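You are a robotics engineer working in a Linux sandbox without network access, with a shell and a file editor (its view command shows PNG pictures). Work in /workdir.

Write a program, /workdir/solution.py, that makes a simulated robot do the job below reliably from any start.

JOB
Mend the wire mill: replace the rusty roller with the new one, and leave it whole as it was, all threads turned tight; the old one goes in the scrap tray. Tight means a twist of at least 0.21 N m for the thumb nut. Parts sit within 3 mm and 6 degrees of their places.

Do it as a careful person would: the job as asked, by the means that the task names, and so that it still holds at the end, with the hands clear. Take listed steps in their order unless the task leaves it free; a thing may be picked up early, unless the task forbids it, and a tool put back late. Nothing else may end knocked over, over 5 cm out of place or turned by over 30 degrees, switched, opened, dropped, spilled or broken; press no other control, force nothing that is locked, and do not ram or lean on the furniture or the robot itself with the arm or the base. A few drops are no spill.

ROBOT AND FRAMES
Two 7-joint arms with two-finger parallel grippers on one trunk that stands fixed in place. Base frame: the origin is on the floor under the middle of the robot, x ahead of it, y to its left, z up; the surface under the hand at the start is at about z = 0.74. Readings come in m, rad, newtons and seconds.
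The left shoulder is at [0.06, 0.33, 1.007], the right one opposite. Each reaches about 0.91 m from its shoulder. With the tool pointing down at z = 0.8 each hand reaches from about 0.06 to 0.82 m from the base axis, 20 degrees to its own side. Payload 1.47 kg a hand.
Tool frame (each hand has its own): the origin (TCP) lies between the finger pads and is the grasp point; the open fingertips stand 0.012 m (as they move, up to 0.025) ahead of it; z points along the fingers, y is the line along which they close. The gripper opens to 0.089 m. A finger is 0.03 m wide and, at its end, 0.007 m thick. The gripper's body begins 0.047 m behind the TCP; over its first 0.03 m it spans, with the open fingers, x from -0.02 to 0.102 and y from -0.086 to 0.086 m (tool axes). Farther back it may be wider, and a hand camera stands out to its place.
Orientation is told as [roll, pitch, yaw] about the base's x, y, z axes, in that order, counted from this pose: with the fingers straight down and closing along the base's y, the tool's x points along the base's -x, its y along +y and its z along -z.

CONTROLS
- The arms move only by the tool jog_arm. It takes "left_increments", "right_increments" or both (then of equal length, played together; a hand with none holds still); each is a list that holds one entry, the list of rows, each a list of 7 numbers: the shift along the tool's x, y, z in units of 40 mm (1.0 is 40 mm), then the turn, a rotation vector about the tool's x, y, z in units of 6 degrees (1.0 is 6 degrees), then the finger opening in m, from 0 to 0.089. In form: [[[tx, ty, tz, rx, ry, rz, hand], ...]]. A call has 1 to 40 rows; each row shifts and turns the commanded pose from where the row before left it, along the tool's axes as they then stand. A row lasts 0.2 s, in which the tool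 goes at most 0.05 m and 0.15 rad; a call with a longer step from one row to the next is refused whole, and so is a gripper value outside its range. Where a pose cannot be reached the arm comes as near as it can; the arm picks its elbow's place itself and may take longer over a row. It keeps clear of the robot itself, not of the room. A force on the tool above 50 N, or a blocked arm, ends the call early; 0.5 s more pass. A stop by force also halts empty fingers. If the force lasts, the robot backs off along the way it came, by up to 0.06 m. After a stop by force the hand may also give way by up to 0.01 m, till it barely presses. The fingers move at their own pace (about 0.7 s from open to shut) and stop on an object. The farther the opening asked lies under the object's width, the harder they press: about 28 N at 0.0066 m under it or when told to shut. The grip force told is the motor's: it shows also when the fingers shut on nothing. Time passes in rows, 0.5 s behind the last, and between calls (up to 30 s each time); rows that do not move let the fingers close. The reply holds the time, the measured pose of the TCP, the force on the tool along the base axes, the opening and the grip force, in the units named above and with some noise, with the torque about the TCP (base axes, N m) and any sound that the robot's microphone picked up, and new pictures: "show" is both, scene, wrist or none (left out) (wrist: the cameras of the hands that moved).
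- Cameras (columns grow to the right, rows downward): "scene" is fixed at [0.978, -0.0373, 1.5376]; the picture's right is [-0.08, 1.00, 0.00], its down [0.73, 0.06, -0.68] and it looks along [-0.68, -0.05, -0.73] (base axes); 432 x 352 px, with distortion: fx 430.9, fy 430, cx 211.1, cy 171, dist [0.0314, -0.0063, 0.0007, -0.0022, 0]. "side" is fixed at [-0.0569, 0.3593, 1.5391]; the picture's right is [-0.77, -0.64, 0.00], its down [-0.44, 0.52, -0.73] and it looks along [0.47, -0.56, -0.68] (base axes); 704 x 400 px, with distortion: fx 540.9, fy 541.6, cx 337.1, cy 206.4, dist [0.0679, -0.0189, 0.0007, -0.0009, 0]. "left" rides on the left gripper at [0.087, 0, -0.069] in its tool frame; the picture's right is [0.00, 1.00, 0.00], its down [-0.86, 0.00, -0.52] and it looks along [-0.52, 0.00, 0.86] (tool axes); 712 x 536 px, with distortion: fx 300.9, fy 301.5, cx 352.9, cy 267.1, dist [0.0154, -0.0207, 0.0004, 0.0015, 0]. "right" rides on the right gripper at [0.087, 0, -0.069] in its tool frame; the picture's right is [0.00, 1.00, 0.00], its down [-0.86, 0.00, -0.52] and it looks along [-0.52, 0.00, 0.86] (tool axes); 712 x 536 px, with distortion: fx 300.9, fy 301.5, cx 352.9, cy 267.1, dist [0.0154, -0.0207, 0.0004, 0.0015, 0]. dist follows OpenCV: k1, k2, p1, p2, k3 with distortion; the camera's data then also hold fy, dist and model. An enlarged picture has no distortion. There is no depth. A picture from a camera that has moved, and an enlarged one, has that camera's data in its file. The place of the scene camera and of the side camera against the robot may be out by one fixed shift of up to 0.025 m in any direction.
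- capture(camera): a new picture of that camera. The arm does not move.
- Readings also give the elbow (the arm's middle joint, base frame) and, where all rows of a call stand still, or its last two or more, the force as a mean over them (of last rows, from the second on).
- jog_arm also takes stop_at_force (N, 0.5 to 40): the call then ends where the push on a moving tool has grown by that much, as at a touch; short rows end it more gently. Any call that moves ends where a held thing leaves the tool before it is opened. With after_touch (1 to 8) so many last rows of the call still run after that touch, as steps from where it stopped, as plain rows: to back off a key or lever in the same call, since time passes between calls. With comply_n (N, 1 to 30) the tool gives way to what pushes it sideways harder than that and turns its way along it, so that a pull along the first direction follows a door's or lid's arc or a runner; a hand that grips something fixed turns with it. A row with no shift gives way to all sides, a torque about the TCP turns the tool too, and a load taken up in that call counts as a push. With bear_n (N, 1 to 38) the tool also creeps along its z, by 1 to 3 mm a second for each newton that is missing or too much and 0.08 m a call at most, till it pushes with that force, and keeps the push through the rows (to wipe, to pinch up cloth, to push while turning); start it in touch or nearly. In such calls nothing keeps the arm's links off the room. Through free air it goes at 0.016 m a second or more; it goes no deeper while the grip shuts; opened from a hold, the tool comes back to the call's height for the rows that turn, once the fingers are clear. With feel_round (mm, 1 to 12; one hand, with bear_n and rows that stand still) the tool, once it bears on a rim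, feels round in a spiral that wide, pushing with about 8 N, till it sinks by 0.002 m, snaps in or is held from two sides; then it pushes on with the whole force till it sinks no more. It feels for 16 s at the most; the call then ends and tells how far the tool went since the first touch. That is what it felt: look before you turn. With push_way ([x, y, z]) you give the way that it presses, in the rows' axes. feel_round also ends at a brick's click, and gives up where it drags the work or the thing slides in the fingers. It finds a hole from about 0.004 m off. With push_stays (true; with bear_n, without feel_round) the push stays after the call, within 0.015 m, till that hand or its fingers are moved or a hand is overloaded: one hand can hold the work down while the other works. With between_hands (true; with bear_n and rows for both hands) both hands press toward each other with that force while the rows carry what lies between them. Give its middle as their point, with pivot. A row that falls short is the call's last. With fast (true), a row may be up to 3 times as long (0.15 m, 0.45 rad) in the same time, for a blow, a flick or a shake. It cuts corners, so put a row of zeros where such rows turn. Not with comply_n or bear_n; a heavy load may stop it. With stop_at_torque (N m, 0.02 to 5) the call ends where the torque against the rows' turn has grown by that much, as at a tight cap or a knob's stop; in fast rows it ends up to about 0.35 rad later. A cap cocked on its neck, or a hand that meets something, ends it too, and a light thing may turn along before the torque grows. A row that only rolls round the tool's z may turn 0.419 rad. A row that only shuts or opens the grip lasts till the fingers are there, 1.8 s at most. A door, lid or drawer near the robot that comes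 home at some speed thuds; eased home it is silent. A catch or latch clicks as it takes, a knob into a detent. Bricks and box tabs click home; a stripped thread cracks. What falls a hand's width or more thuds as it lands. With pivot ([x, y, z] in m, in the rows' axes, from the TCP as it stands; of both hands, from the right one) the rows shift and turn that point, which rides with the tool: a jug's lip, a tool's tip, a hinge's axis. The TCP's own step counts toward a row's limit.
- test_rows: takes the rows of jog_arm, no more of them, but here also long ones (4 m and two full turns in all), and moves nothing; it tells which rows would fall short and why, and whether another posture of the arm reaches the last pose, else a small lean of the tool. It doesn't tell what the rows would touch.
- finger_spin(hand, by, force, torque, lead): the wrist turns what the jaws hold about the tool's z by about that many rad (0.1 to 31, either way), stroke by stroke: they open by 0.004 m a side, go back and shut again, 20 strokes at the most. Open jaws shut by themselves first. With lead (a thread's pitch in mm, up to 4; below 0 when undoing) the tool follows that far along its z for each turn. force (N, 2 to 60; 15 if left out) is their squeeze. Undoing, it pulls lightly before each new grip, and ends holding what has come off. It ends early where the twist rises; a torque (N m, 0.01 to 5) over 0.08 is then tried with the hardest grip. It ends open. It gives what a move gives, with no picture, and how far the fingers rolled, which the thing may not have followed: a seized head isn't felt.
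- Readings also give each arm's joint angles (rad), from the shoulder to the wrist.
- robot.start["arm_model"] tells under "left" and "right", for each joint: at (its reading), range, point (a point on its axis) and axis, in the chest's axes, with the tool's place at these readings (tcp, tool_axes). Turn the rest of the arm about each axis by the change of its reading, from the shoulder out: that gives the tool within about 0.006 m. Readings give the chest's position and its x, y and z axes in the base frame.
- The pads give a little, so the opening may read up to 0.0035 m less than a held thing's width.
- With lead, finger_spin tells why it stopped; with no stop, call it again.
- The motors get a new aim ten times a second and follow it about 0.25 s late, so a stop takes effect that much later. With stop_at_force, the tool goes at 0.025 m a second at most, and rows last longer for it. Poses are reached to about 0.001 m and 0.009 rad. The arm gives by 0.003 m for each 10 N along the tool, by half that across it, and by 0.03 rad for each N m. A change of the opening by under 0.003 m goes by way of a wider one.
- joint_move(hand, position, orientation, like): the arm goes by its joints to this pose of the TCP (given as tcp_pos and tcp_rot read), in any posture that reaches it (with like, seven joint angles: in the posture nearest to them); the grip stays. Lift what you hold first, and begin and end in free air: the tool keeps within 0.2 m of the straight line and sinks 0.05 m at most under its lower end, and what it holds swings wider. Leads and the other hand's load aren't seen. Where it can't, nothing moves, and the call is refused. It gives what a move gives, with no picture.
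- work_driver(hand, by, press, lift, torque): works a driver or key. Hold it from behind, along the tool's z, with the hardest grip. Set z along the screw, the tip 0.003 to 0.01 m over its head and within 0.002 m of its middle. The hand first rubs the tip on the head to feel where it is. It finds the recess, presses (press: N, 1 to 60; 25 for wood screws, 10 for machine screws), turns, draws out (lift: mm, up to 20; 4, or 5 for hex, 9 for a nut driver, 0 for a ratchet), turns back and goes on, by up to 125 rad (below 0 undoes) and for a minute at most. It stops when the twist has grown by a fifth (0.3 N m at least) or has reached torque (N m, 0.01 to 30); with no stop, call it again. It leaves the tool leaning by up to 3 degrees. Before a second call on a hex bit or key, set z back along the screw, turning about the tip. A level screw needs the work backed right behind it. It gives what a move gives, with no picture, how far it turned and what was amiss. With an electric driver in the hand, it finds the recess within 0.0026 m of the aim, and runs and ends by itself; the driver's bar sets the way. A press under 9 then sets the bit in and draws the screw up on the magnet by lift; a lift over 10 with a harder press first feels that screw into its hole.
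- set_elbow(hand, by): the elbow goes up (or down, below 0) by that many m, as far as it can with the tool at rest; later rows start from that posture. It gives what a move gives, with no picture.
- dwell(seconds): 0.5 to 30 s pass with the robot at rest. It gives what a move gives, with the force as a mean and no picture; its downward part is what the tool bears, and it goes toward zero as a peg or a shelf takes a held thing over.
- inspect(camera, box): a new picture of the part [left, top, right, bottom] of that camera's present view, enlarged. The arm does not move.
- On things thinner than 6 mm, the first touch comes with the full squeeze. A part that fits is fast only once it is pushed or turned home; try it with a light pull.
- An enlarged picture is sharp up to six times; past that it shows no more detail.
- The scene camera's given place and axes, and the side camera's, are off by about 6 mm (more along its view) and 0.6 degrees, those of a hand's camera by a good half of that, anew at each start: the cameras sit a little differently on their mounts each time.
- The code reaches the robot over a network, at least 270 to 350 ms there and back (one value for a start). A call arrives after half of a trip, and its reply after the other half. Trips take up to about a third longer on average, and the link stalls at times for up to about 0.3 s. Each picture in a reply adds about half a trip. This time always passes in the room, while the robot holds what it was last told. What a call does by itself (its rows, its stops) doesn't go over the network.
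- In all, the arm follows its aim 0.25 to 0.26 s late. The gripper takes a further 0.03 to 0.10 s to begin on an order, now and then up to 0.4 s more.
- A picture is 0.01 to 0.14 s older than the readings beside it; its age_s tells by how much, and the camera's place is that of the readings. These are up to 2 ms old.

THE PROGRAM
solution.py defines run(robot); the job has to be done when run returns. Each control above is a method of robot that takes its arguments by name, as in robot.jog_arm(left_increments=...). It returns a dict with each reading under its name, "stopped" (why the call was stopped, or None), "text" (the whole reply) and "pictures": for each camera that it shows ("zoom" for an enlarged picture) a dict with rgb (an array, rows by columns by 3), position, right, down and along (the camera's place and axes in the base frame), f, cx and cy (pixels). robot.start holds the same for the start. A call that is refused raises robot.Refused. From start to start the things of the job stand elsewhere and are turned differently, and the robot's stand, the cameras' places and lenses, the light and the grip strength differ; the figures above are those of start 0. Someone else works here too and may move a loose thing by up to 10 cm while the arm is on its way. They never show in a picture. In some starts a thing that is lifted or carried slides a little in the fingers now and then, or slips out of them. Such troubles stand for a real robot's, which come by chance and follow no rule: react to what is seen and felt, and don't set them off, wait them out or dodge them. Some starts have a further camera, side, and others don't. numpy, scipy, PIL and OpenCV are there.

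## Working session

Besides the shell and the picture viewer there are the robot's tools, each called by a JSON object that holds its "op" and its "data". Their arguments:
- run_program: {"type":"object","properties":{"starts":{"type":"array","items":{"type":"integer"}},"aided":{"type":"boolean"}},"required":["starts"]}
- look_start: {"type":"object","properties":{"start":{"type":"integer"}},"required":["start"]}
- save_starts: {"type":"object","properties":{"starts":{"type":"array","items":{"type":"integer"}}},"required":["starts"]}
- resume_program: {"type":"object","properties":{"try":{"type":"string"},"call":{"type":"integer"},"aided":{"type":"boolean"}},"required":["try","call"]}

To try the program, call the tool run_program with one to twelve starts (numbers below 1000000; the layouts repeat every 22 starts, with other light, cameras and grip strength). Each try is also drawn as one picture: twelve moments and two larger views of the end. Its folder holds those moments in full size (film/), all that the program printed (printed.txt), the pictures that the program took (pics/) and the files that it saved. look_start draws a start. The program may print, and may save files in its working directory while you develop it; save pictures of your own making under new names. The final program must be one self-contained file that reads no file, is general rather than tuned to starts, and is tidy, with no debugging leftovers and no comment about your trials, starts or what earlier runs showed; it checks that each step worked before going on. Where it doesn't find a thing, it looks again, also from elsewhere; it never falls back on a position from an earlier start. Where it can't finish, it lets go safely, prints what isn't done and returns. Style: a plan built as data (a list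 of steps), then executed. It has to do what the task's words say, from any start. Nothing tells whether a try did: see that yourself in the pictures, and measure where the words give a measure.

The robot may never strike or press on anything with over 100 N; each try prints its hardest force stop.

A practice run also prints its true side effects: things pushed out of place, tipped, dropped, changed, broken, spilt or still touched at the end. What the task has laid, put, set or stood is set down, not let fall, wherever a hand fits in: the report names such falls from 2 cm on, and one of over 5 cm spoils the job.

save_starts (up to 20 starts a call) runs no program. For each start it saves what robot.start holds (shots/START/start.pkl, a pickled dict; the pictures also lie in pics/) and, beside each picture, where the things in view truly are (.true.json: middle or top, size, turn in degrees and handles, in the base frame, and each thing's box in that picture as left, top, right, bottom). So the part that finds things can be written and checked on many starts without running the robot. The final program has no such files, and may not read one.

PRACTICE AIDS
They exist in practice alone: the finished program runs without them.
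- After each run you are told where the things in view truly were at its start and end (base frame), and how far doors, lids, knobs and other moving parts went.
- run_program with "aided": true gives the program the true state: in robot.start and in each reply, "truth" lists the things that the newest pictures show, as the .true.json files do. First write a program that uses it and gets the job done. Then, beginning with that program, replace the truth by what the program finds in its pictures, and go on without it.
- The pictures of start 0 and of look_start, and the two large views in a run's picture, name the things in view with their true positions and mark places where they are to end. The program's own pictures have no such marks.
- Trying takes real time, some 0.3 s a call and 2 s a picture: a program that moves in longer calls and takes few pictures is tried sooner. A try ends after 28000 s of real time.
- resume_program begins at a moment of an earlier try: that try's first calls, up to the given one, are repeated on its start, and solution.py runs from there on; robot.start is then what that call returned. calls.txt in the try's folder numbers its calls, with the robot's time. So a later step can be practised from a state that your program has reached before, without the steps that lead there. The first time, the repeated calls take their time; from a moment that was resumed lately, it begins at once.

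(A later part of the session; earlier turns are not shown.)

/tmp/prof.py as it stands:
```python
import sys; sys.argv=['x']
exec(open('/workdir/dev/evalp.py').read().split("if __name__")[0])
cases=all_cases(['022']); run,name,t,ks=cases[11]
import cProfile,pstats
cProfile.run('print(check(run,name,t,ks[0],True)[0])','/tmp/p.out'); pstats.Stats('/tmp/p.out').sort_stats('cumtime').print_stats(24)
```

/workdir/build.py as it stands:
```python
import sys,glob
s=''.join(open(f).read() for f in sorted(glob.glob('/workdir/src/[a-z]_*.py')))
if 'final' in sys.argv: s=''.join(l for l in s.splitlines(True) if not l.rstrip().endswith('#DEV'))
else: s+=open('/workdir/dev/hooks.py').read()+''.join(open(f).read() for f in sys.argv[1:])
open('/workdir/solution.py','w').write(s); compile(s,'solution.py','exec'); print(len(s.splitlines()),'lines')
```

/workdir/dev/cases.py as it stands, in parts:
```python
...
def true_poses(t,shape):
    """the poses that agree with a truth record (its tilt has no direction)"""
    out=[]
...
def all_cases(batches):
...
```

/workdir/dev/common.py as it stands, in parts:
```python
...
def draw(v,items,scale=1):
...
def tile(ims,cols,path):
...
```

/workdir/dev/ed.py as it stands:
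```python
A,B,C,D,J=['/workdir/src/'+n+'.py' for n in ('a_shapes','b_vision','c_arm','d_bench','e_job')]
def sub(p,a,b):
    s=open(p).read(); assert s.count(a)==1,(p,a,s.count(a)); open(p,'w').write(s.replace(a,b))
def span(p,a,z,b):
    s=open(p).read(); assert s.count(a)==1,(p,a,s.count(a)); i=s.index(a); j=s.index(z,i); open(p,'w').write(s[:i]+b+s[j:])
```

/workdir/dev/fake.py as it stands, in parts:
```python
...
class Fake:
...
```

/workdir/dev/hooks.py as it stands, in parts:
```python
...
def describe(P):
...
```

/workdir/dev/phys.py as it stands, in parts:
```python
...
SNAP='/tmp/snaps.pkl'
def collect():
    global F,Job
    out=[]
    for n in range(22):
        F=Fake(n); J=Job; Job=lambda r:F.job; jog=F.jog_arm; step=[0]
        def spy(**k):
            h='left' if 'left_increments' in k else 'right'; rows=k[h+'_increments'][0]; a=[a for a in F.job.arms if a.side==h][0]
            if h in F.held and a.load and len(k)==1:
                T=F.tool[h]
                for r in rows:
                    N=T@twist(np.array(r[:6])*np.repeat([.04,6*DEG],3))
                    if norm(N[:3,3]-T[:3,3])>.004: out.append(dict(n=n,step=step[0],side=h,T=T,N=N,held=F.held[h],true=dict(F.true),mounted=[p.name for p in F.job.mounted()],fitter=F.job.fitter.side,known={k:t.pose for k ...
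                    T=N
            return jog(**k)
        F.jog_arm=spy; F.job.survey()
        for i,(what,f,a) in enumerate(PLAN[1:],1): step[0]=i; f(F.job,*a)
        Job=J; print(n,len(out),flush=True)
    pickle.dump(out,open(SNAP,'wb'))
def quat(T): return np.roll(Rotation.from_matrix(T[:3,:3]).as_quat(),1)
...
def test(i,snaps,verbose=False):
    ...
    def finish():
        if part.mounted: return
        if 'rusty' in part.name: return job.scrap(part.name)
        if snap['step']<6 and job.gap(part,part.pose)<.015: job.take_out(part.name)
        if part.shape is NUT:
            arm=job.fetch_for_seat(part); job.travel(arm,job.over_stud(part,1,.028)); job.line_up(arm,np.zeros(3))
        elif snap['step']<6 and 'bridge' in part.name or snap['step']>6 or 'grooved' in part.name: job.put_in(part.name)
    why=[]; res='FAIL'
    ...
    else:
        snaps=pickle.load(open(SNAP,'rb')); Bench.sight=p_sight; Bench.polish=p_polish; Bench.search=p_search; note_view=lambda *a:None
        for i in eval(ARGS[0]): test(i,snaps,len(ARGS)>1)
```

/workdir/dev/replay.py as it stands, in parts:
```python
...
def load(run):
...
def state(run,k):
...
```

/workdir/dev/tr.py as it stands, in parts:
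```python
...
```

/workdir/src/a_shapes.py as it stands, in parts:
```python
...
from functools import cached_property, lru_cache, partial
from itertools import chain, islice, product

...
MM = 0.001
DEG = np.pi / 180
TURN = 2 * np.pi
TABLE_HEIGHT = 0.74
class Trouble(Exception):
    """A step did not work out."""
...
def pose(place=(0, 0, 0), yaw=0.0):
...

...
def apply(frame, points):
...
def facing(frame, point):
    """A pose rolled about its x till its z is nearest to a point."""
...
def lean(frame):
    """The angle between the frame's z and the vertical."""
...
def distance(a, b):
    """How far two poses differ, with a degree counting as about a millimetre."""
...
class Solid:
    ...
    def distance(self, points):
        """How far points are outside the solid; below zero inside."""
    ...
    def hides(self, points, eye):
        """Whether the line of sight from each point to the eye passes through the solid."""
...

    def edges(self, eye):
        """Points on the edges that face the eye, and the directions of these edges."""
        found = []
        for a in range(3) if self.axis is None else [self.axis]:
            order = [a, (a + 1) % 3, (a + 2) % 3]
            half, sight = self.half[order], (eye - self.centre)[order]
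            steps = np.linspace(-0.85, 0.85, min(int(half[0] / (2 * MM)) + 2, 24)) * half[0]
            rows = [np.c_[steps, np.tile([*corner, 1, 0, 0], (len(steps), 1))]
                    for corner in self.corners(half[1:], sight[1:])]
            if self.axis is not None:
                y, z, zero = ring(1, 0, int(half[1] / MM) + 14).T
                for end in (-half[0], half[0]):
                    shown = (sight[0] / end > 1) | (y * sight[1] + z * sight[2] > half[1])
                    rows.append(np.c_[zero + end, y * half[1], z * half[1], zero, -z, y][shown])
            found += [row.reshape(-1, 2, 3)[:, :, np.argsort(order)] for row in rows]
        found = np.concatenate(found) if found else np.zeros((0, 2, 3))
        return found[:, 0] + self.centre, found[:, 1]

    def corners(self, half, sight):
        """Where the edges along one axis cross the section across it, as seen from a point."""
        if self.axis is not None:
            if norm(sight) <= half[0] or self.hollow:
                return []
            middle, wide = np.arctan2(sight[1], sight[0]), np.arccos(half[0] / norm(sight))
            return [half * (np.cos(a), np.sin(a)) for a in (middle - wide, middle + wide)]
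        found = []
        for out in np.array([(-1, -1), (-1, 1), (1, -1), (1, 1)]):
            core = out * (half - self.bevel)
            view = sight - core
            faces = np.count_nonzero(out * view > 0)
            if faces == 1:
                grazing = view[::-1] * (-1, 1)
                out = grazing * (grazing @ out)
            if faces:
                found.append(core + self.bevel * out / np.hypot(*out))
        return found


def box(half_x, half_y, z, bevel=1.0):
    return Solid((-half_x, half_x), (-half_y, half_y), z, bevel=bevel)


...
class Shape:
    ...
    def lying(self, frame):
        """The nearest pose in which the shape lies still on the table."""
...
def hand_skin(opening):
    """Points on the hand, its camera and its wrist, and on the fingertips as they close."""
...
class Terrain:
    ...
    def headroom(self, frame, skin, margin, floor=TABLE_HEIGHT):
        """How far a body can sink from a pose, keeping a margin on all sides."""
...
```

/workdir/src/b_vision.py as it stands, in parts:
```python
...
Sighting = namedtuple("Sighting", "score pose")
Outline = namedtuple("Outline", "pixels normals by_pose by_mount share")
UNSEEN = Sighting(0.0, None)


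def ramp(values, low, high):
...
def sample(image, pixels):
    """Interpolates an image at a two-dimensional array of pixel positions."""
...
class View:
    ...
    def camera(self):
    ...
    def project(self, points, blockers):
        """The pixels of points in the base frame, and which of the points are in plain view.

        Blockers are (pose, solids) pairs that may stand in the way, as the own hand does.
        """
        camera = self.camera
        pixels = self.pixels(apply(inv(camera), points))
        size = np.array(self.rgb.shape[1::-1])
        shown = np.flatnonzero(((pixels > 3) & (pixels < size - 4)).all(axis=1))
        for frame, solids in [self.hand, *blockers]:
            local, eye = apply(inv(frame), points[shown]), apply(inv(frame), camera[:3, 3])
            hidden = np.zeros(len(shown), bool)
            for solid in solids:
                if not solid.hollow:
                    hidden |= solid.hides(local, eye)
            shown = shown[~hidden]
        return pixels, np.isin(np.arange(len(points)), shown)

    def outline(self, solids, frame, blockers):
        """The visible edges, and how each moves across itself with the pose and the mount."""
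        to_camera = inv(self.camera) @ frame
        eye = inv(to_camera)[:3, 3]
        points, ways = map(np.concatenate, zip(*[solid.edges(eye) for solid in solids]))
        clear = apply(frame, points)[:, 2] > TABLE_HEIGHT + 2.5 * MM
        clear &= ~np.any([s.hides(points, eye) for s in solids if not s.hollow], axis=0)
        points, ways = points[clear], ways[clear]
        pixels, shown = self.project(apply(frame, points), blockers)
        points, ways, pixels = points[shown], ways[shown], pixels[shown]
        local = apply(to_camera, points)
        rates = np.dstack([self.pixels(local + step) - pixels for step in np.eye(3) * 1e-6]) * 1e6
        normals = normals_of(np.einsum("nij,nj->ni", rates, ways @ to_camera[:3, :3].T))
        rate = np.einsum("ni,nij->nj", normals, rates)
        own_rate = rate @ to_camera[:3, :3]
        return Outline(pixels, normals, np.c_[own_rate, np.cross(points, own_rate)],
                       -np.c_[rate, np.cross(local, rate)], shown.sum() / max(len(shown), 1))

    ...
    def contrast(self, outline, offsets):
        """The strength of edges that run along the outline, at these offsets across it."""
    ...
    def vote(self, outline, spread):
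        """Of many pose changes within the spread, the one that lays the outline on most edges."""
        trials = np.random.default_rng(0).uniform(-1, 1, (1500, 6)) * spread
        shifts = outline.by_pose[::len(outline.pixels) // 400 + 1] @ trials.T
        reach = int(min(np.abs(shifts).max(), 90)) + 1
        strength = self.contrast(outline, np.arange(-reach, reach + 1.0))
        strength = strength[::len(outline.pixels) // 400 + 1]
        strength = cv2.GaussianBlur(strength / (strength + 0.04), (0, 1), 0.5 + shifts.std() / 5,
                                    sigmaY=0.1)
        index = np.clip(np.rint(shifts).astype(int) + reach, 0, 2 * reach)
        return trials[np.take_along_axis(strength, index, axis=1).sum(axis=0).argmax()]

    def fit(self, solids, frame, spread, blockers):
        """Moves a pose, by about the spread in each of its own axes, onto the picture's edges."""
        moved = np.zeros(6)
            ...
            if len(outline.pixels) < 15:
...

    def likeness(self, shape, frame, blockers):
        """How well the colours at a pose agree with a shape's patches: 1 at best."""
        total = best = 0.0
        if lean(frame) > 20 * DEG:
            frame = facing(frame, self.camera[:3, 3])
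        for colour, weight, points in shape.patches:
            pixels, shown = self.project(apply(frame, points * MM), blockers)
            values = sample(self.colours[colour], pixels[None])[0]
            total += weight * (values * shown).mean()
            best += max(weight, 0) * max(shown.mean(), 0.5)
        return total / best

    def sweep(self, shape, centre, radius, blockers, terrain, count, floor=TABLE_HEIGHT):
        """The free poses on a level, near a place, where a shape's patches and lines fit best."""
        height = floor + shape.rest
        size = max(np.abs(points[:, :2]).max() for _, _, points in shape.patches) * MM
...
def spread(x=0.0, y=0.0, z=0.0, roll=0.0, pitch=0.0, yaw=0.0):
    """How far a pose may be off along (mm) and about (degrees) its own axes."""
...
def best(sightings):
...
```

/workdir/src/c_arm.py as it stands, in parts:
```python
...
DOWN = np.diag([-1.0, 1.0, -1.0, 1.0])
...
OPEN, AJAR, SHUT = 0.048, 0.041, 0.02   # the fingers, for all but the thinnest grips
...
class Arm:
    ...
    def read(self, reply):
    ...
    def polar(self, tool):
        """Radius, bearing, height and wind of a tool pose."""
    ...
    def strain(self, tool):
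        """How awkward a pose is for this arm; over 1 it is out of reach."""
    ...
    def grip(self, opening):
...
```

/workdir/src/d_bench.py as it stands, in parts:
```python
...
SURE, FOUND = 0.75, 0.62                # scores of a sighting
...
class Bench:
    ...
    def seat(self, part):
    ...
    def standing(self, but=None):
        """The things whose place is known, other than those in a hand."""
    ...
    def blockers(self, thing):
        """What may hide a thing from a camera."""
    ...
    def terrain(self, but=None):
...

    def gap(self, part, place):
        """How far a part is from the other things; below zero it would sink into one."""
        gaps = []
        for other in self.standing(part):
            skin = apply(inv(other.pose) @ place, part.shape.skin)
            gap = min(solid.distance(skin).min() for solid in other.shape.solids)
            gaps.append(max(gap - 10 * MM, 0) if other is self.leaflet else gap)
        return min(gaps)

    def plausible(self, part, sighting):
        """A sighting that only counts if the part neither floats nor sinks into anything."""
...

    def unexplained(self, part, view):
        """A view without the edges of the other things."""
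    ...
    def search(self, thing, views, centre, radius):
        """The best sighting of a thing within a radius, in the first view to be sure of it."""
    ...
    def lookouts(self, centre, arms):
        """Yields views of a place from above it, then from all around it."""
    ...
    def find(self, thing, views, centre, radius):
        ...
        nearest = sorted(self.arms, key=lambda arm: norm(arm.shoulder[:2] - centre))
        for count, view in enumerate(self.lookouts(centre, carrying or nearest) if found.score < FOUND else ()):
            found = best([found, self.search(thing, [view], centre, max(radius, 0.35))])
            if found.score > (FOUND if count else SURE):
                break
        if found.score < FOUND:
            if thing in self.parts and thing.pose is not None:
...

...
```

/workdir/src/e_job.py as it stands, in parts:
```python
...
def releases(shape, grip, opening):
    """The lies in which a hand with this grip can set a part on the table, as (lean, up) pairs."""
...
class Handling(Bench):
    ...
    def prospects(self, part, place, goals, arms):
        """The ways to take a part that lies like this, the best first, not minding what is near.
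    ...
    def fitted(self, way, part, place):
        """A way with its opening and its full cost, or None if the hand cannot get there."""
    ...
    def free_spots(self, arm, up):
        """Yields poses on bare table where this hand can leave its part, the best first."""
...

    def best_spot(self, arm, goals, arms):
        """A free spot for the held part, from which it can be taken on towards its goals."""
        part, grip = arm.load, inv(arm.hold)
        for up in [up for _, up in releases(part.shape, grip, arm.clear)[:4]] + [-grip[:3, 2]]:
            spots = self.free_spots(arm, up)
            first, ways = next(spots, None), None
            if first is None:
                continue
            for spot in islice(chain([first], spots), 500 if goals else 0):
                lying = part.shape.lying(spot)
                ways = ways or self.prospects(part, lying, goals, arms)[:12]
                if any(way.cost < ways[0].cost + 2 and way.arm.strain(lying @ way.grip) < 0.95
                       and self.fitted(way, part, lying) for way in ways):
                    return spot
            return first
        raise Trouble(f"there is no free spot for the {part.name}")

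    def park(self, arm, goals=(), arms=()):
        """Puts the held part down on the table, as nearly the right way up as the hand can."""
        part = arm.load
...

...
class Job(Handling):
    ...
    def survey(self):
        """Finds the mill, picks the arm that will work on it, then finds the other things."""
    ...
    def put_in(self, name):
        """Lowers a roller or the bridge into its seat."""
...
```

```bash
cd /workdir && python3 - <<'E'
exec(open('/workdir/dev/ed.py').read())
span(A,'    def edges(self, eye):','def box(half_x','''    def edges(self, eye):
        """Points on the edges that face the eye, with the directions of these edges."""
        found = [np.zeros((0, 2, 3))]
        for a in range(3) if self.axis is None else [self.axis]:
            order = [a, (a + 1) % 3, (a + 2) % 3]
            half, sight = self.half[order].tolist(), (eye - self.centre)[order].tolist()
            count = min(int(half[0] / (2 * MM)) + 2, 24)
            rows = [(half[0] * (1.7 * k / (count - 1) - 0.85), y, z, 1, 0, 0)
                    for y, z in self.corners(half[1:], sight[1:]) for k in range(count)]
            if self.axis is not None:
                count, radius = int(half[1] / MM) + 14, half[1]
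                circle = [(math.cos(k * TURN / count), math.sin(k * TURN / count)) for k in range(count)]
                rows += [(end, y * radius, z * radius, 0, -z, y)
                         for end in (-half[0], half[0]) for y, z in circle
                         if sight[0] / end > 1 or y * sight[1] + z * sight[2] > radius]
            found.append(np.reshape(rows, (-1, 2, 3))[:, :, np.argsort(order)])
        return np.concatenate(found) + [self.centre, (0, 0, 0)]

    def corners(self, half, sight):
        """Where the edges along one axis cross the section across it, as seen from a point."""
        if self.axis is not None:
            radius, far = half[0], math.hypot(*sight)
            if far <= radius or self.hollow:
                return []
            middle, wide = math.atan2(sight[1], sight[0]), math.acos(radius / far)
            return [(radius * math.cos(a), radius * math.sin(a)) for a in (middle - wide, middle + wide)]
        found = []
        for out_y, out_z in product((-1, 1), repeat=2):
            y, z = out_y * (half[0] - self.bevel), out_z * (half[1] - self.bevel)
            view_y, view_z = sight[0] - y, sight[1] - z
            faces = (out_y * view_y > 0) + (out_z * view_z > 0)
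            if faces == 1:
                side = view_y * out_z - view_z * out_y
                out_y, out_z = -view_z * side, view_y * side
            if faces:
                scale = self.bevel / math.hypot(out_y, out_z)
                found.append((y + scale * out_y, z + scale * out_z))
        return found


def hidden(solids, points, eye):
    """Which of the points are hidden from the eye by any of the solids."""
    result = np.zeros(len(points), bool)
    if len(points):
        low, high = points.min(axis=0), points.max(axis=0)
        centres = np.array([solid.centre for solid in solids]) - (low + high) / 2
        reaches = np.array([solid.half for solid in solids]) + (high - low) / 2
        bounds = np.array([centres - reaches, centres + reaches]) / (eye - (low + high) / 2 + 1e-9)
        near = bounds.max(axis=0).min(axis=1) > np.maximum(bounds.min(axis=0).max(axis=1), 0)
        for solid in compress(solids, near):
            if not solid.hollow:
                result |= solid.hides(points, eye)
    return result


''')
sub(A,'from itertools import chain, islice','from itertools import chain, compress, islice')
span(B,'        shown = np.flatnonzero(((pixels > 3)','    def outline','''        shown = ((pixels > 3) & (pixels < size - 4)).all(axis=1)
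        for frame, solids in [self.hand, *blockers]:
            to_local = inv(frame)
            shown[shown] = ~hidden(solids, apply(to_local, points[shown]), apply(to_local, camera[:3, 3]))
        return pixels, shown

''')
span(B,'        points, ways = map(np.concatenate, zip(*[solid.edges','        points, ways = points[clear]','''        points, ways = np.concatenate([solid.edges(eye) for solid in solids]).transpose(1, 0, 2)
        clear = (apply(frame, points)[:, 2] > TABLE_HEIGHT + 2.5 * MM) & ~hidden(solids, points, eye)
''')
span(B,'        total = best = 0.0','    def sweep','''        if lean(frame) > 20 * DEG:
            frame = facing(frame, self.camera[:3, 3])
        colours, weights, points = zip(*shape.patches)
        seen = self.project(apply(frame, np.concatenate(points) * MM), blockers)
        ends = np.cumsum([len(patch) for patch in points])[:-1]
        total = most = 0.0
        for colour, weight, pixels, shown in zip(colours, weights, *(np.split(a, ends) for a in seen)):
            total += weight * (sample(self.colours[colour], pixels[None])[0] * shown).mean()
            most += max(weight, 0) * max(shown.mean(), 0.5)
        return total / most

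''')
span(B,'        trials = np.random.default_rng(0)','    def fit(self','''        trials, skip = TRIALS * spread, len(outline.pixels) // 400 + 1
        shifts = outline.by_pose[::skip].astype(np.float32) @ trials.T.astype(np.float32)
        reach = int(min(np.abs(shifts).max(), 90)) + 1
        strength = self.contrast(outline, np.arange(-reach, reach + 1.0))[::skip]
        strength = cv2.GaussianBlur(strength / (strength + 0.04), (0, 1), 0.5 + shifts.std() / 5,
                                    sigmaY=0.1)
        rows = np.repeat(np.arange(len(shifts), dtype=np.float32)[:, None], len(trials), axis=1)
        votes = cv2.remap(strength, shifts + reach, rows, cv2.INTER_NEAREST, borderMode=cv2.BORDER_REPLICATE)
        return trials[votes.sum(axis=0).argmax()]

''')
sub(B,'UNSEEN = Sighting(0.0, None)\n','UNSEEN = Sighting(0.0, None)\nTRIALS = np.random.default_rng(0).uniform(-1, 1, (1500, 6))\n')
E
OMP_NUM_THREADS=1 python3 /tmp/prof.py | cut -c1-170; head -30 /tmp/collect.log | grep -v "^ " | tail -4
```

```text
  fallen rusty roller still 0.53 free 0.56 (0.3977 -0.0926 0.7545 y-55 p0 r72) (0.3975 -0.0920 0.7521 y-55 p2 r71)
  fallen rusty roller still 0.46 free 0.52 (0.3374 -0.1275 0.7553 y2 p0 r-0) (0.3368 -0.1375 0.7606 y4 p6 r50)
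  fallen rusty roller still 0.43 free 0.52 (0.3350 -0.1297 0.7577 y19 p1 r-76) (0.3364 -0.1368 0.7570 y-176 p-6 r80)
search rusty roller 0.53 (0.3977 -0.0926 0.7545 y-55 p0 r72)
0.53 e1   l72   
Tue Dec 22 00:47:05 2026    /tmp/p.out

         1698863 function calls (1698855 primitive calls) in 17.047 seconds

   Ordered by: cumulative time
   List reduced from 389 to 24 due to restriction <24>

   ncalls  tottime  percall  cumtime  percall filename:lineno(function)
        1    0.000    0.000   17.049   17.049 {built-in method builtins.exec}
        1    0.000    0.000   17.049   17.049 <string>:1(<module>)
        1    0.000    0.000   17.049   17.049 <string>:3(check)
        1    0.000    0.000   16.968   16.968 src:1090(search)
      137    0.013    0.000   13.055    0.095 src:1003(sight)
      137    0.076    0.001   12.299    0.090 src:617(fit)
        3    0.000    0.000   11.945    3.982 src:1034(polish)
        3    0.003    0.001   11.945    3.982 src:1042(polish_fallen)
       99    0.002    0.000    9.509    0.096 src:1055(fit_free)
      829    0.387    0.000    8.175    0.010 src:559(outline)
      978    0.438    0.000    4.141    0.004 src:545(project)
      411    0.599    0.001    3.323    0.008 src:605(vote)
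     9617    0.805    0.000    3.187    0.000 src:202(hidden)
        1    0.001    0.001    3.112    3.112 src:1077(guesses)
        4    0.356    0.089    3.097    0.774 src:647(sweep)
       21    0.001    0.000    2.207    0.105 src:1051(fit_still)
     2215    2.063    0.001    2.063    0.001 {remap}
     4155    0.789    0.000    1.710    0.000 src:162(edges)
      160    0.081    0.001    1.667    0.010 src:669(layer)
    96296    1.591    0.000    1.591    0.000 {method 'reduce' of 'numpy.ufunc' objects}
     8646    1.064    0.000    1.388    0.000 src:146(hides)
     1804    0.017    0.000    0.952    0.001 src:465(sample)
     3465    0.510    0.000    0.817    0.000 src:536(pixels)


8 1425
The other nut bears 0.40 N m.
The crank-side nut bears 0.40 N m.
9 1574
```

```bash
cd /workdir && grep -E "way|spot" /tmp/fk2/log.txt | tail -12 | cut -c1-200; cat > /tmp/c11.py <<'E'
import sys; sys.argv=['x']
exec(open('/workdir/dev/evalp.py').read().split("if __name__")[0])
cases=all_cases(['022']); ims=[]
for c,j in ((11,0),(11,1),(20,0),(7,0),(9,0),(9,1),(18,2),(17,1)):
    run,name,t,ks=cases[c]; job,view,v=state(run,ks[j]); part=job.things[name]; part.pose=None; part.mounted=False; part.fell_at=np.zeros(2)
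    u=job.unexplained(part,view); F=best([job.sight(part,u,P,spread(3,3,3,5,5,2)) for P in true_poses(t,part.shape)])
    if F.pose is None: print(c,'unseen'); continue
    QUIET[0]=False; job.sight(part,u,F.pose,spread(1,1,1,1,1,1)); QUIET[0]=True
    print(c,describe(F.pose),'%.2f'%F.score,{o.name:round(min(s.distance(apply(inv(o.pose)@F.pose,part.shape.skin)).min() for s in o.shape.solids)*1e3) for o in job.standing(part)})
    view.rgb=(view.rgb*(.5+.5*u.kept[...,None])).astype(np.uint8)
    im=draw(view,[(part.shape.solids,F.pose,job.blockers(part))],2); p=view.project(F.pose[None,:3,3],[])[0][0]*2
    ims.append(cv2.getRectSubPix(im,(400,400),tuple(map(float,p))))
tile(ims,4,'/workdir/v/a.png')
E
OMP_NUM_THREADS=1 python3 /tmp/c11.py
```

```text
 374.0 #0 way new roller ('left', 'cost 3.30', np.False_, np.float64(0.047), '(0.6300 0.2250 0.7718 y167 p-0 r0)')
 375.5 #0 way new roller ('left', 'cost 3.30', np.False_, np.float64(0.047), '(0.6300 0.2250 0.7718 y167 p-0 r0)')
 381.2 #0 spot new roller (-0.2450 0.0100 0.0153 y-103 p-0 r0) (0.6300 0.2250 0.7718 y167 p0 r-0)
 391.2 #0 way new roller ('left', 'cost 3.30', np.False_, np.float64(0.047), '(0.6300 0.2250 0.7718 y167 p0 r-0)')
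 392.8 #0 way new roller ('left', 'cost 3.30', np.False_, np.float64(0.047), '(0.6300 0.2250 0.7718 y167 p0 r-0)')
 398.7 #0 spot new roller (-0.2450 0.0100 0.0153 y-103 p0 r-0) (0.6300 0.2250 0.7718 y167 p-0 r0)
 408.9 #0 way new roller ('left', 'cost 3.30', np.False_, np.float64(0.047), '(0.6300 0.2250 0.7718 y167 p0 r0)')
 410.4 #0 way new roller ('left', 'cost 3.30', np.False_, np.float64(0.047), '(0.6300 0.2250 0.7718 y167 p0 r0)')
 416.1 #0 spot new roller (-0.2450 0.0100 0.0153 y-103 p-0 r0) (0.6300 0.2250 0.7718 y167 p0 r-0)
 426.1 #0 way new roller ('left', 'cost 3.30', np.False_, np.float64(0.047), '(0.6300 0.2250 0.7718 y167 p0 r-0)')
 427.7 #0 way new roller ('left', 'cost 3.30', np.False_, np.float64(0.047), '(0.6300 0.2250 0.7718 y167 p0 r-0)')
 433.6 #0 spot new roller (-0.2450 0.0100 0.0153 y-103 p0 r-0) (0.6300 0.2250 0.7718 y167 p-0 r0)
  sight rusty roller edges 0.60 colours 0.49 [-0.034 -0.033 -0.021  0.01   0.027 -0.028]
11 (0.3977 -0.0927 0.7547 y-55 p0 r70) 0.72 {'mill': 17, 'scrap tray': 9, 'leaflet': 242, 'new roller': 249, 'grooved roller': 131, 'bridge': -6, 'crank-side nut': 79, 'other nut': 349}
  sight rusty roller edges 0.64 colours 0.51 [ 0.005 -0.051 -0.027 -0.001  0.011 -0.093]
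11 (0.3977 -0.0938 0.7544 y-56 p0 r70) 0.77 {'mill': 17, 'scrap tray': 9, 'leaflet': 242, 'new roller': 249, 'grooved roller': 131, 'bridge': -6, 'crank-side nut': 79, 'other nut': 349}
  sight grooved roller edges 0.47 colours 0.54 [ 0.119 -0.064 -0.097 -0.001 -0.105 -0.044]
20 (0.4675 -0.0321 0.7540 y-48 p-2 r0) 0.62 {'mill': 195, 'scrap tray': 115, 'leaflet': 322, 'new roller': 185, 'rusty roller': 238, 'bridge': 117, 'crank-side nut': 288, 'other nut': 376}
  sight crank-side nut edges 0.72 colours 0.89 [ 0.025 -0.033  0.042 -0.048  0.015 -0.004]
7 (0.7112 0.1790 0.7538 y151 p-9 r-144) 0.92 {'mill': 0, 'scrap tray': 182, 'leaflet': -3, 'new roller': 151, 'rusty roller': 55, 'grooved roller': 78, 'bridge': 103, 'other nut': 139}
  sight grooved roller edges 0.55 colours 0.63 [ 0.025  0.005  0.149  0.033 -0.     0.085]
9 (0.6484 0.1106 0.8083 y110 p-51 r-132) 0.69 {'mill': -1, 'scrap tray': -1, 'leaflet': 115, 'new roller': 0, 'rusty roller': 29, 'bridge': 173, 'crank-side nut': 102, 'other nut': 229}
  sight grooved roller edges 0.51 colours 0.51 [ 0.06  -0.018  0.128 -0.039 -0.044  0.296]
9 (0.6490 0.1132 0.8076 y110 p-56 r-152) 0.62 {'mill': -1, 'scrap tray': 0, 'leaflet': 112, 'new roller': -1, 'rusty roller': 33, 'bridge': 172, 'crank-side nut': 104, 'other nut': 232}
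  sight rusty roller edges 0.66 colours 0.63 [ 0.051  0.015 -0.008 -0.017 -0.204  0.268]
18 (0.5105 -0.1986 0.7735 y-93 p13 r35) 0.81 {'mill': 54, 'scrap tray': -1, 'leaflet': 258, 'new roller': 288, 'grooved roller': 65, 'bridge': 46, 'crank-side nut': 198, 'other nut': 204}
  sight grooved roller edges 0.53 colours 0.50 [-0.064 -0.105 -0.001 -0.019 -0.021 -0.026]
17 (0.3843 -0.0362 0.7539 y-81 p0 r70) 0.65 {'mill': 160, 'scrap tray': 70, 'leaflet': 399, 'new roller': 205, 'rusty roller': 202, 'bridge': 229, 'crank-side nut': 310, 'other nut': 114}
```

View /workdir/v/a.png

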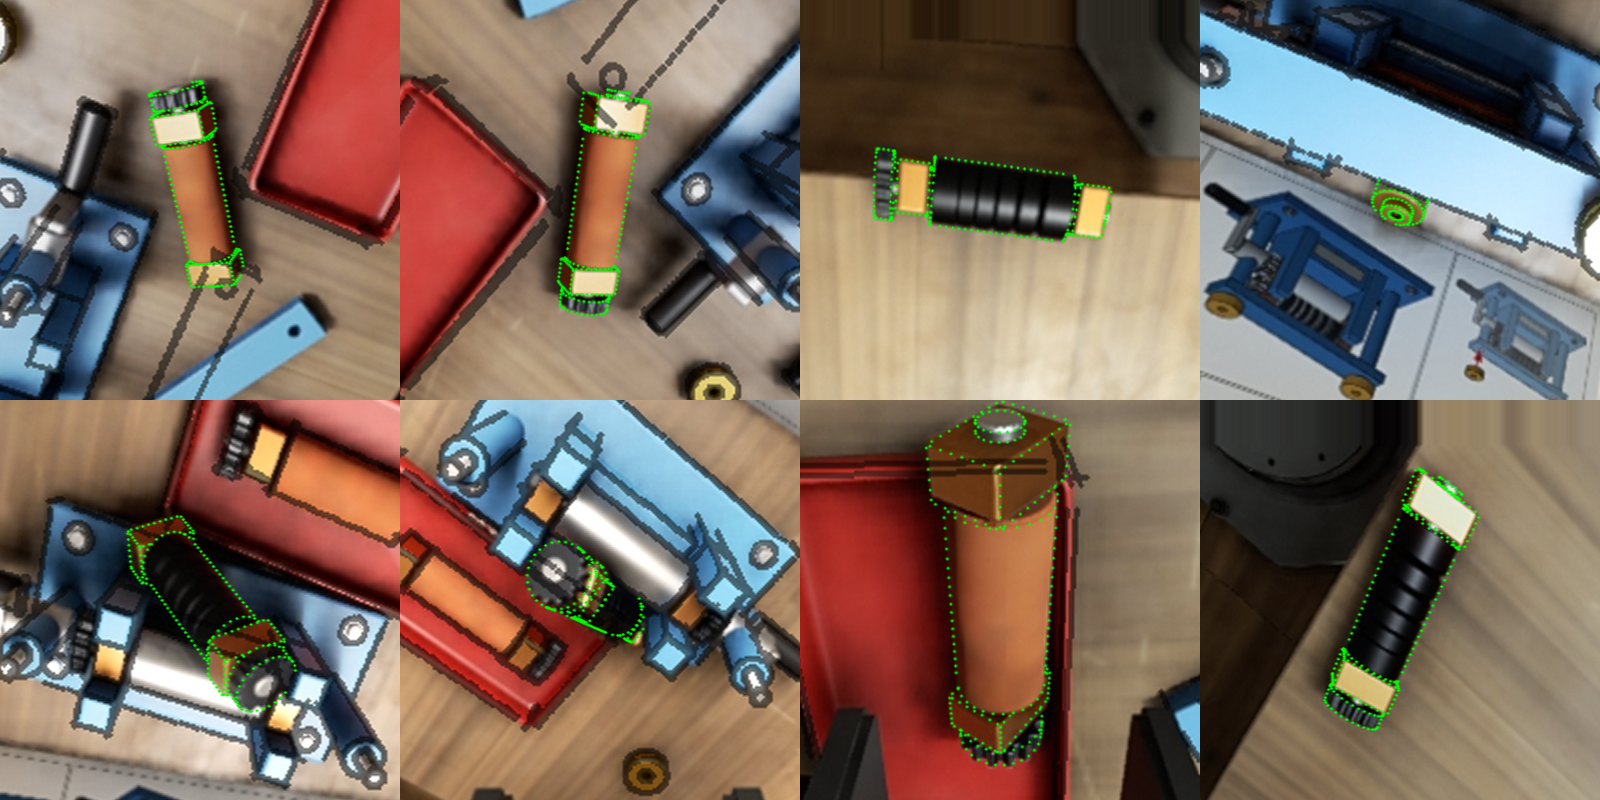

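```bash
cd /workdir && python3 build.py && cat > /tmp/d10.py <<'E'
exec(open('/workdir/dev/fake.py').read().split("if __name__")[0])
F=Fake(10); job=F.job; job.survey()
for p in job.parts[:5]: p.mounted=False; p.pose=None
part=job.things['new roller']; seat=job.seat(part); seats=[seat@t for t in part.shape.symmetries]
for w in job.prospects(part,part.pose,seats,[job.fitter])[:6]:
    T=seat@w.grip; print(w.cost,w.arm.side,w.direct,describe(w.grip@DOWN),w.arm.strain(T),w.arm.polar(T),job.terrain(part).headroom(T,hand_skin(AJAR),.004),w.arm.strain(part.pose@w.grip))
E
OMP_NUM_THREADS=1 python3 /tmp/d10.py; grep -E "way|spot" /tmp/fk2/log.txt | grep "new roller" | tail -24 | head -4 | cut -c1-200
```

```text
1997 lines
0.45269476685913124 left True (0.0000 0.0000 0.0165 y180 p-0 r0) 0.45269476685913124 [ 0.508 -0.632  0.832  2.203] 0.0041999861717223474 0.898564469961136
0.9349302322128186 left True (0.0000 0.0000 0.0165 y-0 p-0 r0) 0.9349302322128186 [ 0.508 -0.632  0.832  5.344] 0.0041999861717223474 0.43476886337219733
0.9411848989105231 left True (-0.0100 0.0000 0.0165 y180 p-0 r0) 0.4411848989105231 [ 0.502 -0.616  0.832  2.187] 0.0041999861717223474 0.9054555361956269
0.9639399726840173 left True (0.0100 0.0000 0.0165 y180 p-0 r0) 0.4639399726840173 [ 0.514 -0.648  0.832  2.219] 0.0041999861717223474 0.8915345833399969
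1.4281095697247546 left True (-0.0100 0.0000 0.0165 y-0 p-0 r0) 0.9281095697247546 [ 0.502 -0.616  0.832  5.328] 0.0041999861717223474 0.42787779713770663
1.4415940578868254 left True (0.0100 0.0000 0.0165 y-0 p-0 r0) 0.9415940578868254 [ 0.514 -0.648  0.832  5.36 ] 0.0041999861717223474 0.44179874999333635
 294.9 #0 way new roller ('left', 'cost 5.35', np.False_, np.float64(0.047), '(0.5519 0.2429 0.7718 y167 p-0 r0)')
 305.1 #0 way new roller ('left', 'cost 3.35', np.False_, np.float64(0.047), '(0.5519 0.2429 0.7718 y167 p-0 r0)')
 311.0 #0 spot new roller (-0.2450 0.0100 0.0153 y-103 p-0 r0) (0.6300 0.2250 0.7718 y167 p-0 r0)
 321.6 #0 way new roller ('left', 'cost 3.30', np.False_, np.float64(0.047), '(0.6300 0.2250 0.7718 y167 p0 r-0)')
```

```bash
cd /workdir && OMP_NUM_THREADS=1 FK=/tmp/fk python3 dev/fake.py "[10]"; grep -E "way|spot|=====" /tmp/fk/log.txt | sed -n 1,32p | cut -c1-200
```

```text
10     fitter left sim 590 picks 6 high 14 gap (np.float64(0.015), 285) wind 149 cpu 21
   0.0 #0 ===== find the mill, the scrap tray and the new roller
  24.1 #0 ===== unscrew the crank-side nut
 109.3 #0 spot crank-side nut (0.1450 0.0850 0.0110 y-30 p-0 r0) (0.5550 -0.1150 0.7688 y-104 p-0 r0)
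 120.5 #0 ===== unscrew the other nut
 204.5 #0 spot other nut (-0.2600 0.0700 0.0110 y-15 p-0 r0) (0.5400 0.2900 0.7688 y-74 p-0 r0)
 216.3 #0 ===== lift off the bridge
 216.3 #0 way bridge ('left', 'cost 4.45', np.False_, np.float64(0.049), '(0.4700 0.0300 0.8870 y90 p-0 r0)')
 224.5 #0 way bridge ('left', 'cost 3.45', np.False_, np.float64(0.049), '(0.4700 0.0300 0.8870 y90 p-0 r0)')
 233.5 #0 spot bridge (-0.0050 -0.1100 0.0100 y-0 p-0 r0) (0.3600 0.0350 0.7665 y90 p-0 r0)
 244.5 #0 ===== take out the grooved roller
 244.5 #0 way grooved roller ('left', 'cost 4.45', np.False_, np.float64(0.047), '(0.4700 0.0300 0.8621 y90 p-0 r0)')
 248.5 #0 way grooved roller ('left', 'cost 3.45', np.False_, np.float64(0.047), '(0.4700 0.0300 0.8621 y90 p-0 r0)')
 257.7 #0 spot grooved roller (0.0100 0.1150 0.0153 y-0 p-0 r0) (0.5850 0.0200 0.7718 y90 p-0 r0)
 269.1 #0 ===== lay the rusty roller in the scrap tray
 269.1 #0 way rusty roller ('left', 'cost 1.23', np.True_, np.float64(0.047), '(0.4700 0.0300 0.8317 y90 p-0 r0)')
 273.1 #0 way rusty roller ('left', 'cost 0.23', np.True_, np.float64(0.047), '(0.4700 0.0300 0.8317 y90 p-0 r0)')
 296.5 #0 ===== put in the new roller
 296.5 #0 way new roller ('left', 'cost 1.35', np.True_, np.float64(0.047), '(0.5685 0.2156 0.7718 y46 p-0 r0)')
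 304.1 #0 way new roller ('left', 'cost 0.35', np.True_, np.float64(0.047), '(0.5685 0.2156 0.7718 y46 p-0 r0)')
 327.1 #0 ===== put back the grooved roller
 327.1 #0 way grooved roller ('left', 'cost 0.89', np.True_, np.float64(0.047), '(0.5850 0.0200 0.7718 y90 p-0 r0)')
 331.1 #0 way grooved roller ('left', 'cost -0.11', np.True_, np.float64(0.047), '(0.5850 0.0200 0.7718 y90 p-0 r0)')
 349.6 #0 ===== put back the bridge
 349.6 #0 way bridge ('left', 'cost 1.01', np.True_, np.float64(0.049), '(0.3600 0.0350 0.7665 y90 p-0 r0)')
 353.6 #0 way bridge ('left', 'cost 0.01', np.True_, np.float64(0.049), '(0.3600 0.0350 0.7665 y90 p-0 r0)')
 371.8 #0 ===== screw on the crank-side nut
 371.8 #0 way crank-side nut ('left', 'cost 1.17', np.True_, np.float64(0.048), '(0.5550 -0.1150 0.7675 y-180 p-0 r0)')
 377.4 #0 way crank-side nut ('left', 'cost 0.17', np.True_, np.float64(0.048), '(0.5550 -0.1150 0.7675 y-180 p-0 r0)')
 459.3 #0 ===== screw on the other nut
 459.3 #0 way other nut ('left', 'cost 0.75', np.True_, np.float64(0.048), '(0.5400 0.2900 0.7675 y165 p-0 r0)')
 465.5 #0 way other nut ('left', 'cost -0.25', np.True_, np.float64(0.048), '(0.5400 0.2900 0.7675 y165 p-0 r0)')
 548.3 #0 ===== tighten the other nut
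```

```bash
cd /workdir && grep -E "^[0-9]+ [0-9]+" /tmp/collect.log | tail -1; N=$(( $(grep -E "^[0-9]+ [0-9]+" /tmp/collect.log | tail -1 | cut -d' ' -f1) + 1 )); sed -i "s/Fake(10)/Fake($N)/" /tmp/d10.py; OMP_NUM_THREADS=1 python3 /tmp/d10.py
```

```text
15 2556
0.5397976469738225 right True (0.0000 0.0000 0.0165 y0 p-0 r0) 0.5397975837535497 [0.64  0.506 0.832 4.207] 0.0041999861717223474 inf
0.8812134694994593 right True (0.0000 0.0000 0.0165 y-180 p-0 r0) 0.8812134694994593 [0.64  0.506 0.832 1.065] 0.0041999861717224585 inf
1.0182351435011743 right True (0.0100 0.0000 0.0165 y0 p-0 r0) 0.5182350802809016 [0.635 0.492 0.832 4.221] 0.0041999861717223474 inf
1.0619022949727908 right True (-0.0100 0.0000 0.0165 y0 p-0 r0) 0.561902231752518 [0.645 0.519 0.832 4.193] 0.0041999861717223474 inf
1.375369460264766 right True (0.0100 0.0000 0.0165 y-180 p-0 r0) 0.8753694602647658 [0.635 0.492 0.832 1.079] 0.0041999861717224585 inf
1.3869697440294555 right True (-0.0100 0.0000 0.0165 y-180 p-0 r0) 0.8869697440294555 [0.645 0.519 0.832 1.052] 0.0041999861717224585 inf
```

```bash
cd /workdir && python3 - <<'E'
exec(open('/workdir/dev/ed.py').read())
span(J,'    def best_spot(self','    def park(self','''    def best_spot(self, arm, goals, arms):
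        """A free spot for the held part, from which it can be taken on towards its goals."""
        part, grip = arm.load, inv(arm.hold)
        for up in [up for _, up in releases(part.shape, grip, arm.clear)[:4]] + [-grip[:3, 2]]:
            spots = self.free_spots(arm, up)
            first = next(spots, None)
            if first is None:
                continue
            after = inv(first) @ part.shape.lying(first)
            ways = self.prospects(part, first @ after, goals, arms) if goals else []
            ways = [way for way in ways[:8] if way.cost < ways[0].cost + 2]
            for spot in chain([first], spots) if ways else ():
                if any(way.arm.strain(spot @ after @ way.grip) < 0.95
                       and self.fitted(way, part, spot @ after) for way in ways):
                    return spot
            return first
        raise Trouble(f"there is no free spot for the {part.name}")

''')
sub(A,'chain, compress, islice, product','chain, compress, product')
span(D,'    def gap(self','    def plausible','''    def gap(self, part, place):
        """How far a part is from the other things; below zero it would sink into the mill."""
        gaps = []
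        for other in self.standing(part):
            skin = apply(inv(other.pose) @ place, part.shape.skin)
            gap = min(solid.distance(skin).min() for solid in other.shape.solids)
            gaps.append(gap if other is self.mill or other.mounted else max(gap, 0))
        return min(gaps)

''')
sub(D,'''        for count, view in enumerate(self.lookouts(centre, carrying or nearest) if found.score < FOUND else ()):
            found = best([found, self.search(thing, [view], centre, max(radius, 0.35))])
            if found.score > (FOUND if count else SURE):
                break
''','''        for count, view in enumerate(self.lookouts(centre, carrying or nearest) if found.score < FOUND else ()):
            found = best([found, self.search(thing, [view], centre, max(radius, 0.35))])
            if found.score > (FOUND if count else SURE):
                break
''')
sub('/workdir/dev/phys.py','    for n in range(22):','    for n in eval(ARGS[1]):')
sub('/workdir/dev/phys.py',"pickle.dump(out,open(SNAP,'wb'))","pickle.dump(out,open(SNAP+ARGS[2],'wb'))")
sub('/workdir/dev/phys.py',"snaps=pickle.load(open(SNAP,'rb'));","snaps=[x for k in 'ab' for x in pickle.load(open(SNAP+k,'rb'))];")
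sub('/workdir/dev/phys.py',"print(n,len(out),flush=True)","print(n,len(out),'sim %.0f'%F.t,'picks',F.picks,'gap',F.gap,'cpu %.0f'%time.process_time(),flush=True)")
E
python3 build.py; export OMP_NUM_THREADS=1; (FK=/tmp/fk2 python3 dev/phys.py collect "range(0,22,2)" a 2>&1 | grep -v bears > /tmp/ca.log &  FK=/tmp/fk python3 dev/phys.py collect "range(1,22,2)" b 2>&1 | grep -v bears > /tmp/cb.log; wait); cat /tmp/ca.log /tmp/cb.log
```

```text
1998 lines
0 165 sim 594 picks 6 gap (np.float64(0.0149), 230) cpu 23
2 333 sim 595 picks 6 gap (np.float64(0.0146), 311) cpu 44
4 478 sim 587 picks 6 gap (np.float64(0.015), 289) cpu 64
6 639 sim 636 picks 7 gap (np.float64(0.0059), 440) cpu 89
8 794 sim 591 picks 6 gap (np.float64(0.015), 287) cpu 110
10 932 sim 583 picks 6 gap (np.float64(0.015), 285) cpu 130
12 1099 sim 589 picks 6 gap (np.float64(0.015), 235) cpu 150
14 1282 sim 658 picks 8 gap (np.float64(0.0048), 461) cpu 175
16 1435 sim 624 picks 7 gap (np.float64(0.015), 283) cpu 201
18 1609 sim 632 picks 7 gap (np.float64(0.0063), 434) cpu 226
20 1763 sim 595 picks 6 gap (np.float64(0.0149), 320) cpu 246
1 145 sim 626 picks 7 gap (np.float64(0.0149), 351) cpu 25
3 295 sim 603 picks 7 gap (np.float64(0.015), 286) cpu 54
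5 475 sim 626 picks 7 gap (np.float64(0.015), 414) cpu 80
7 631 sim 599 picks 6 gap (np.float64(0.0066), 401) cpu 101
9 780 sim 588 picks 6 gap (np.float64(0.0149), 314) cpu 122
11 957 sim 632 picks 7 gap (np.float64(0.0054), 435) cpu 147
13 1112 sim 590 picks 6 gap (np.float64(0.0149), 310) cpu 168
15 1274 sim 632 picks 7 gap (np.float64(0.0066), 434) cpu 191
17 1450 sim 596 picks 6 gap (np.float64(0.0146), 318) cpu 214
19 1613 sim 585 picks 6 gap (np.float64(0.0149), 231) cpu 235
21 1784 sim 651 picks 8 gap (np.float64(0.015), 258) cpu 261
```

```bash
cd /workdir && export OMP_NUM_THREADS=1; timeout 300 python3 dev/phys.py "[0,1]" v 2>&1 | cut -c1-220 | head -60
```

```text
   0.0 OUT OF REACH    TRUE (0.7175 0.0872 0.8884 y-57 p0 r-0)
   0.9 OUT OF REACH    TRUE (0.7175 0.0872 0.8884 y-57 p0 r-0)
   1.7 travel left lack 0.0000 rows 31 top 1.050 [105. 112. 133. 183.] [ 0.636 -0.354  1.05   1.396]    TRUE (0.7175 0.0872 0.8884 y-57 p0 r-0)
   9.6 way crank-side nut ('left', 'cost 1.78', np.True_, np.float64(0.048), '(0.7174 0.0860 0.9036 y-150 p0 r-0)')    TRUE (0.7175 0.0872 0.8884 y-57 p0 r-0)
   9.6 travel left lack 0.0000 rows 31 top 1.050 [105. 133. 108. 185.] [ 0.701 -0.355  0.931  4.027]    TRUE (0.7175 0.0872 0.8884 y-57 p0 r-0)
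  18.6 way crank-side nut ('left', 'cost 0.99', np.True_, np.float64(0.048), '(0.7163 0.0867 0.9062 y-146 p-0 r0)')    TRUE (0.7175 0.0872 0.8884 y-57 p0 r-0)
  24.5 travel left lack 0.0000 rows 43 top 0.932 [123. 125. 126. 191.] [ 0.7   -0.353  0.932  5.061]    TRUE (0.7174 0.0874 0.9027 y-57 p-0 r0)
  35.3 hold crank-side nut 0.90 [   1.245    0.204   17.269    0.237    0.056 -149.746]    TRUE (0.7167 0.0889 0.9145 y-1 p-0 r0)
0 ok L15 s9 crank-s (  76   -2 148) lean   0 t 37 parks 0 drags 0 hard 2 cpu 6
   3.3 travel right lack 0.0000 rows 11 top 1.050 [30. 27. 39. 37.] [0.402 0.244 1.05  1.396]    TRUE (0.4497 -0.2325 0.7553 y-23 p0 r0)
1 ok L20 s6 new rol (-187  -70  15) lean   0 t 8 parks 0 drags 0 hard 5 cpu 1
```

```bash
cd /workdir && python3 - <<'E'
exec(open('/workdir/dev/ed.py').read())
sub('/workdir/dev/phys.py',"        elif snap['step']<6 and 'bridge' in part.name or snap['step']>6 or 'grooved' in part.name: job.put_in(part.name)","        else: job.put_in(part.name)")
E
cat > dev/pb.sh <<'E'
#!/bin/bash
# usage: pb.sh from to
export OMP_NUM_THREADS=1; cd /workdir
FK=/tmp/fk python3 dev/phys.py "range($1,$2,2)" > /tmp/pa.log 2>&1 &
FK=/tmp/fk2 python3 dev/phys.py "range($1+1,$2,2)" > /tmp/pb.log 2>&1; wait
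sort -n /tmp/pa.log /tmp/pb.log > /tmp/p.log
awk '{print $2}' /tmp/p.log | sort | uniq -c | tr '\n' ' '; echo
E
chmod +x dev/pb.sh; time timeout 560 dev/pb.sh 0 80; grep -v "ok .* parks [01] drags 0 hard [0-9]* cpu [0-9]*$" /tmp/p.log | cut -c1-250
```

```text
real	9m20.014s
user	0m0.010s
sys	0m0.001s
grep: /tmp/p.log: No such file or directory
```

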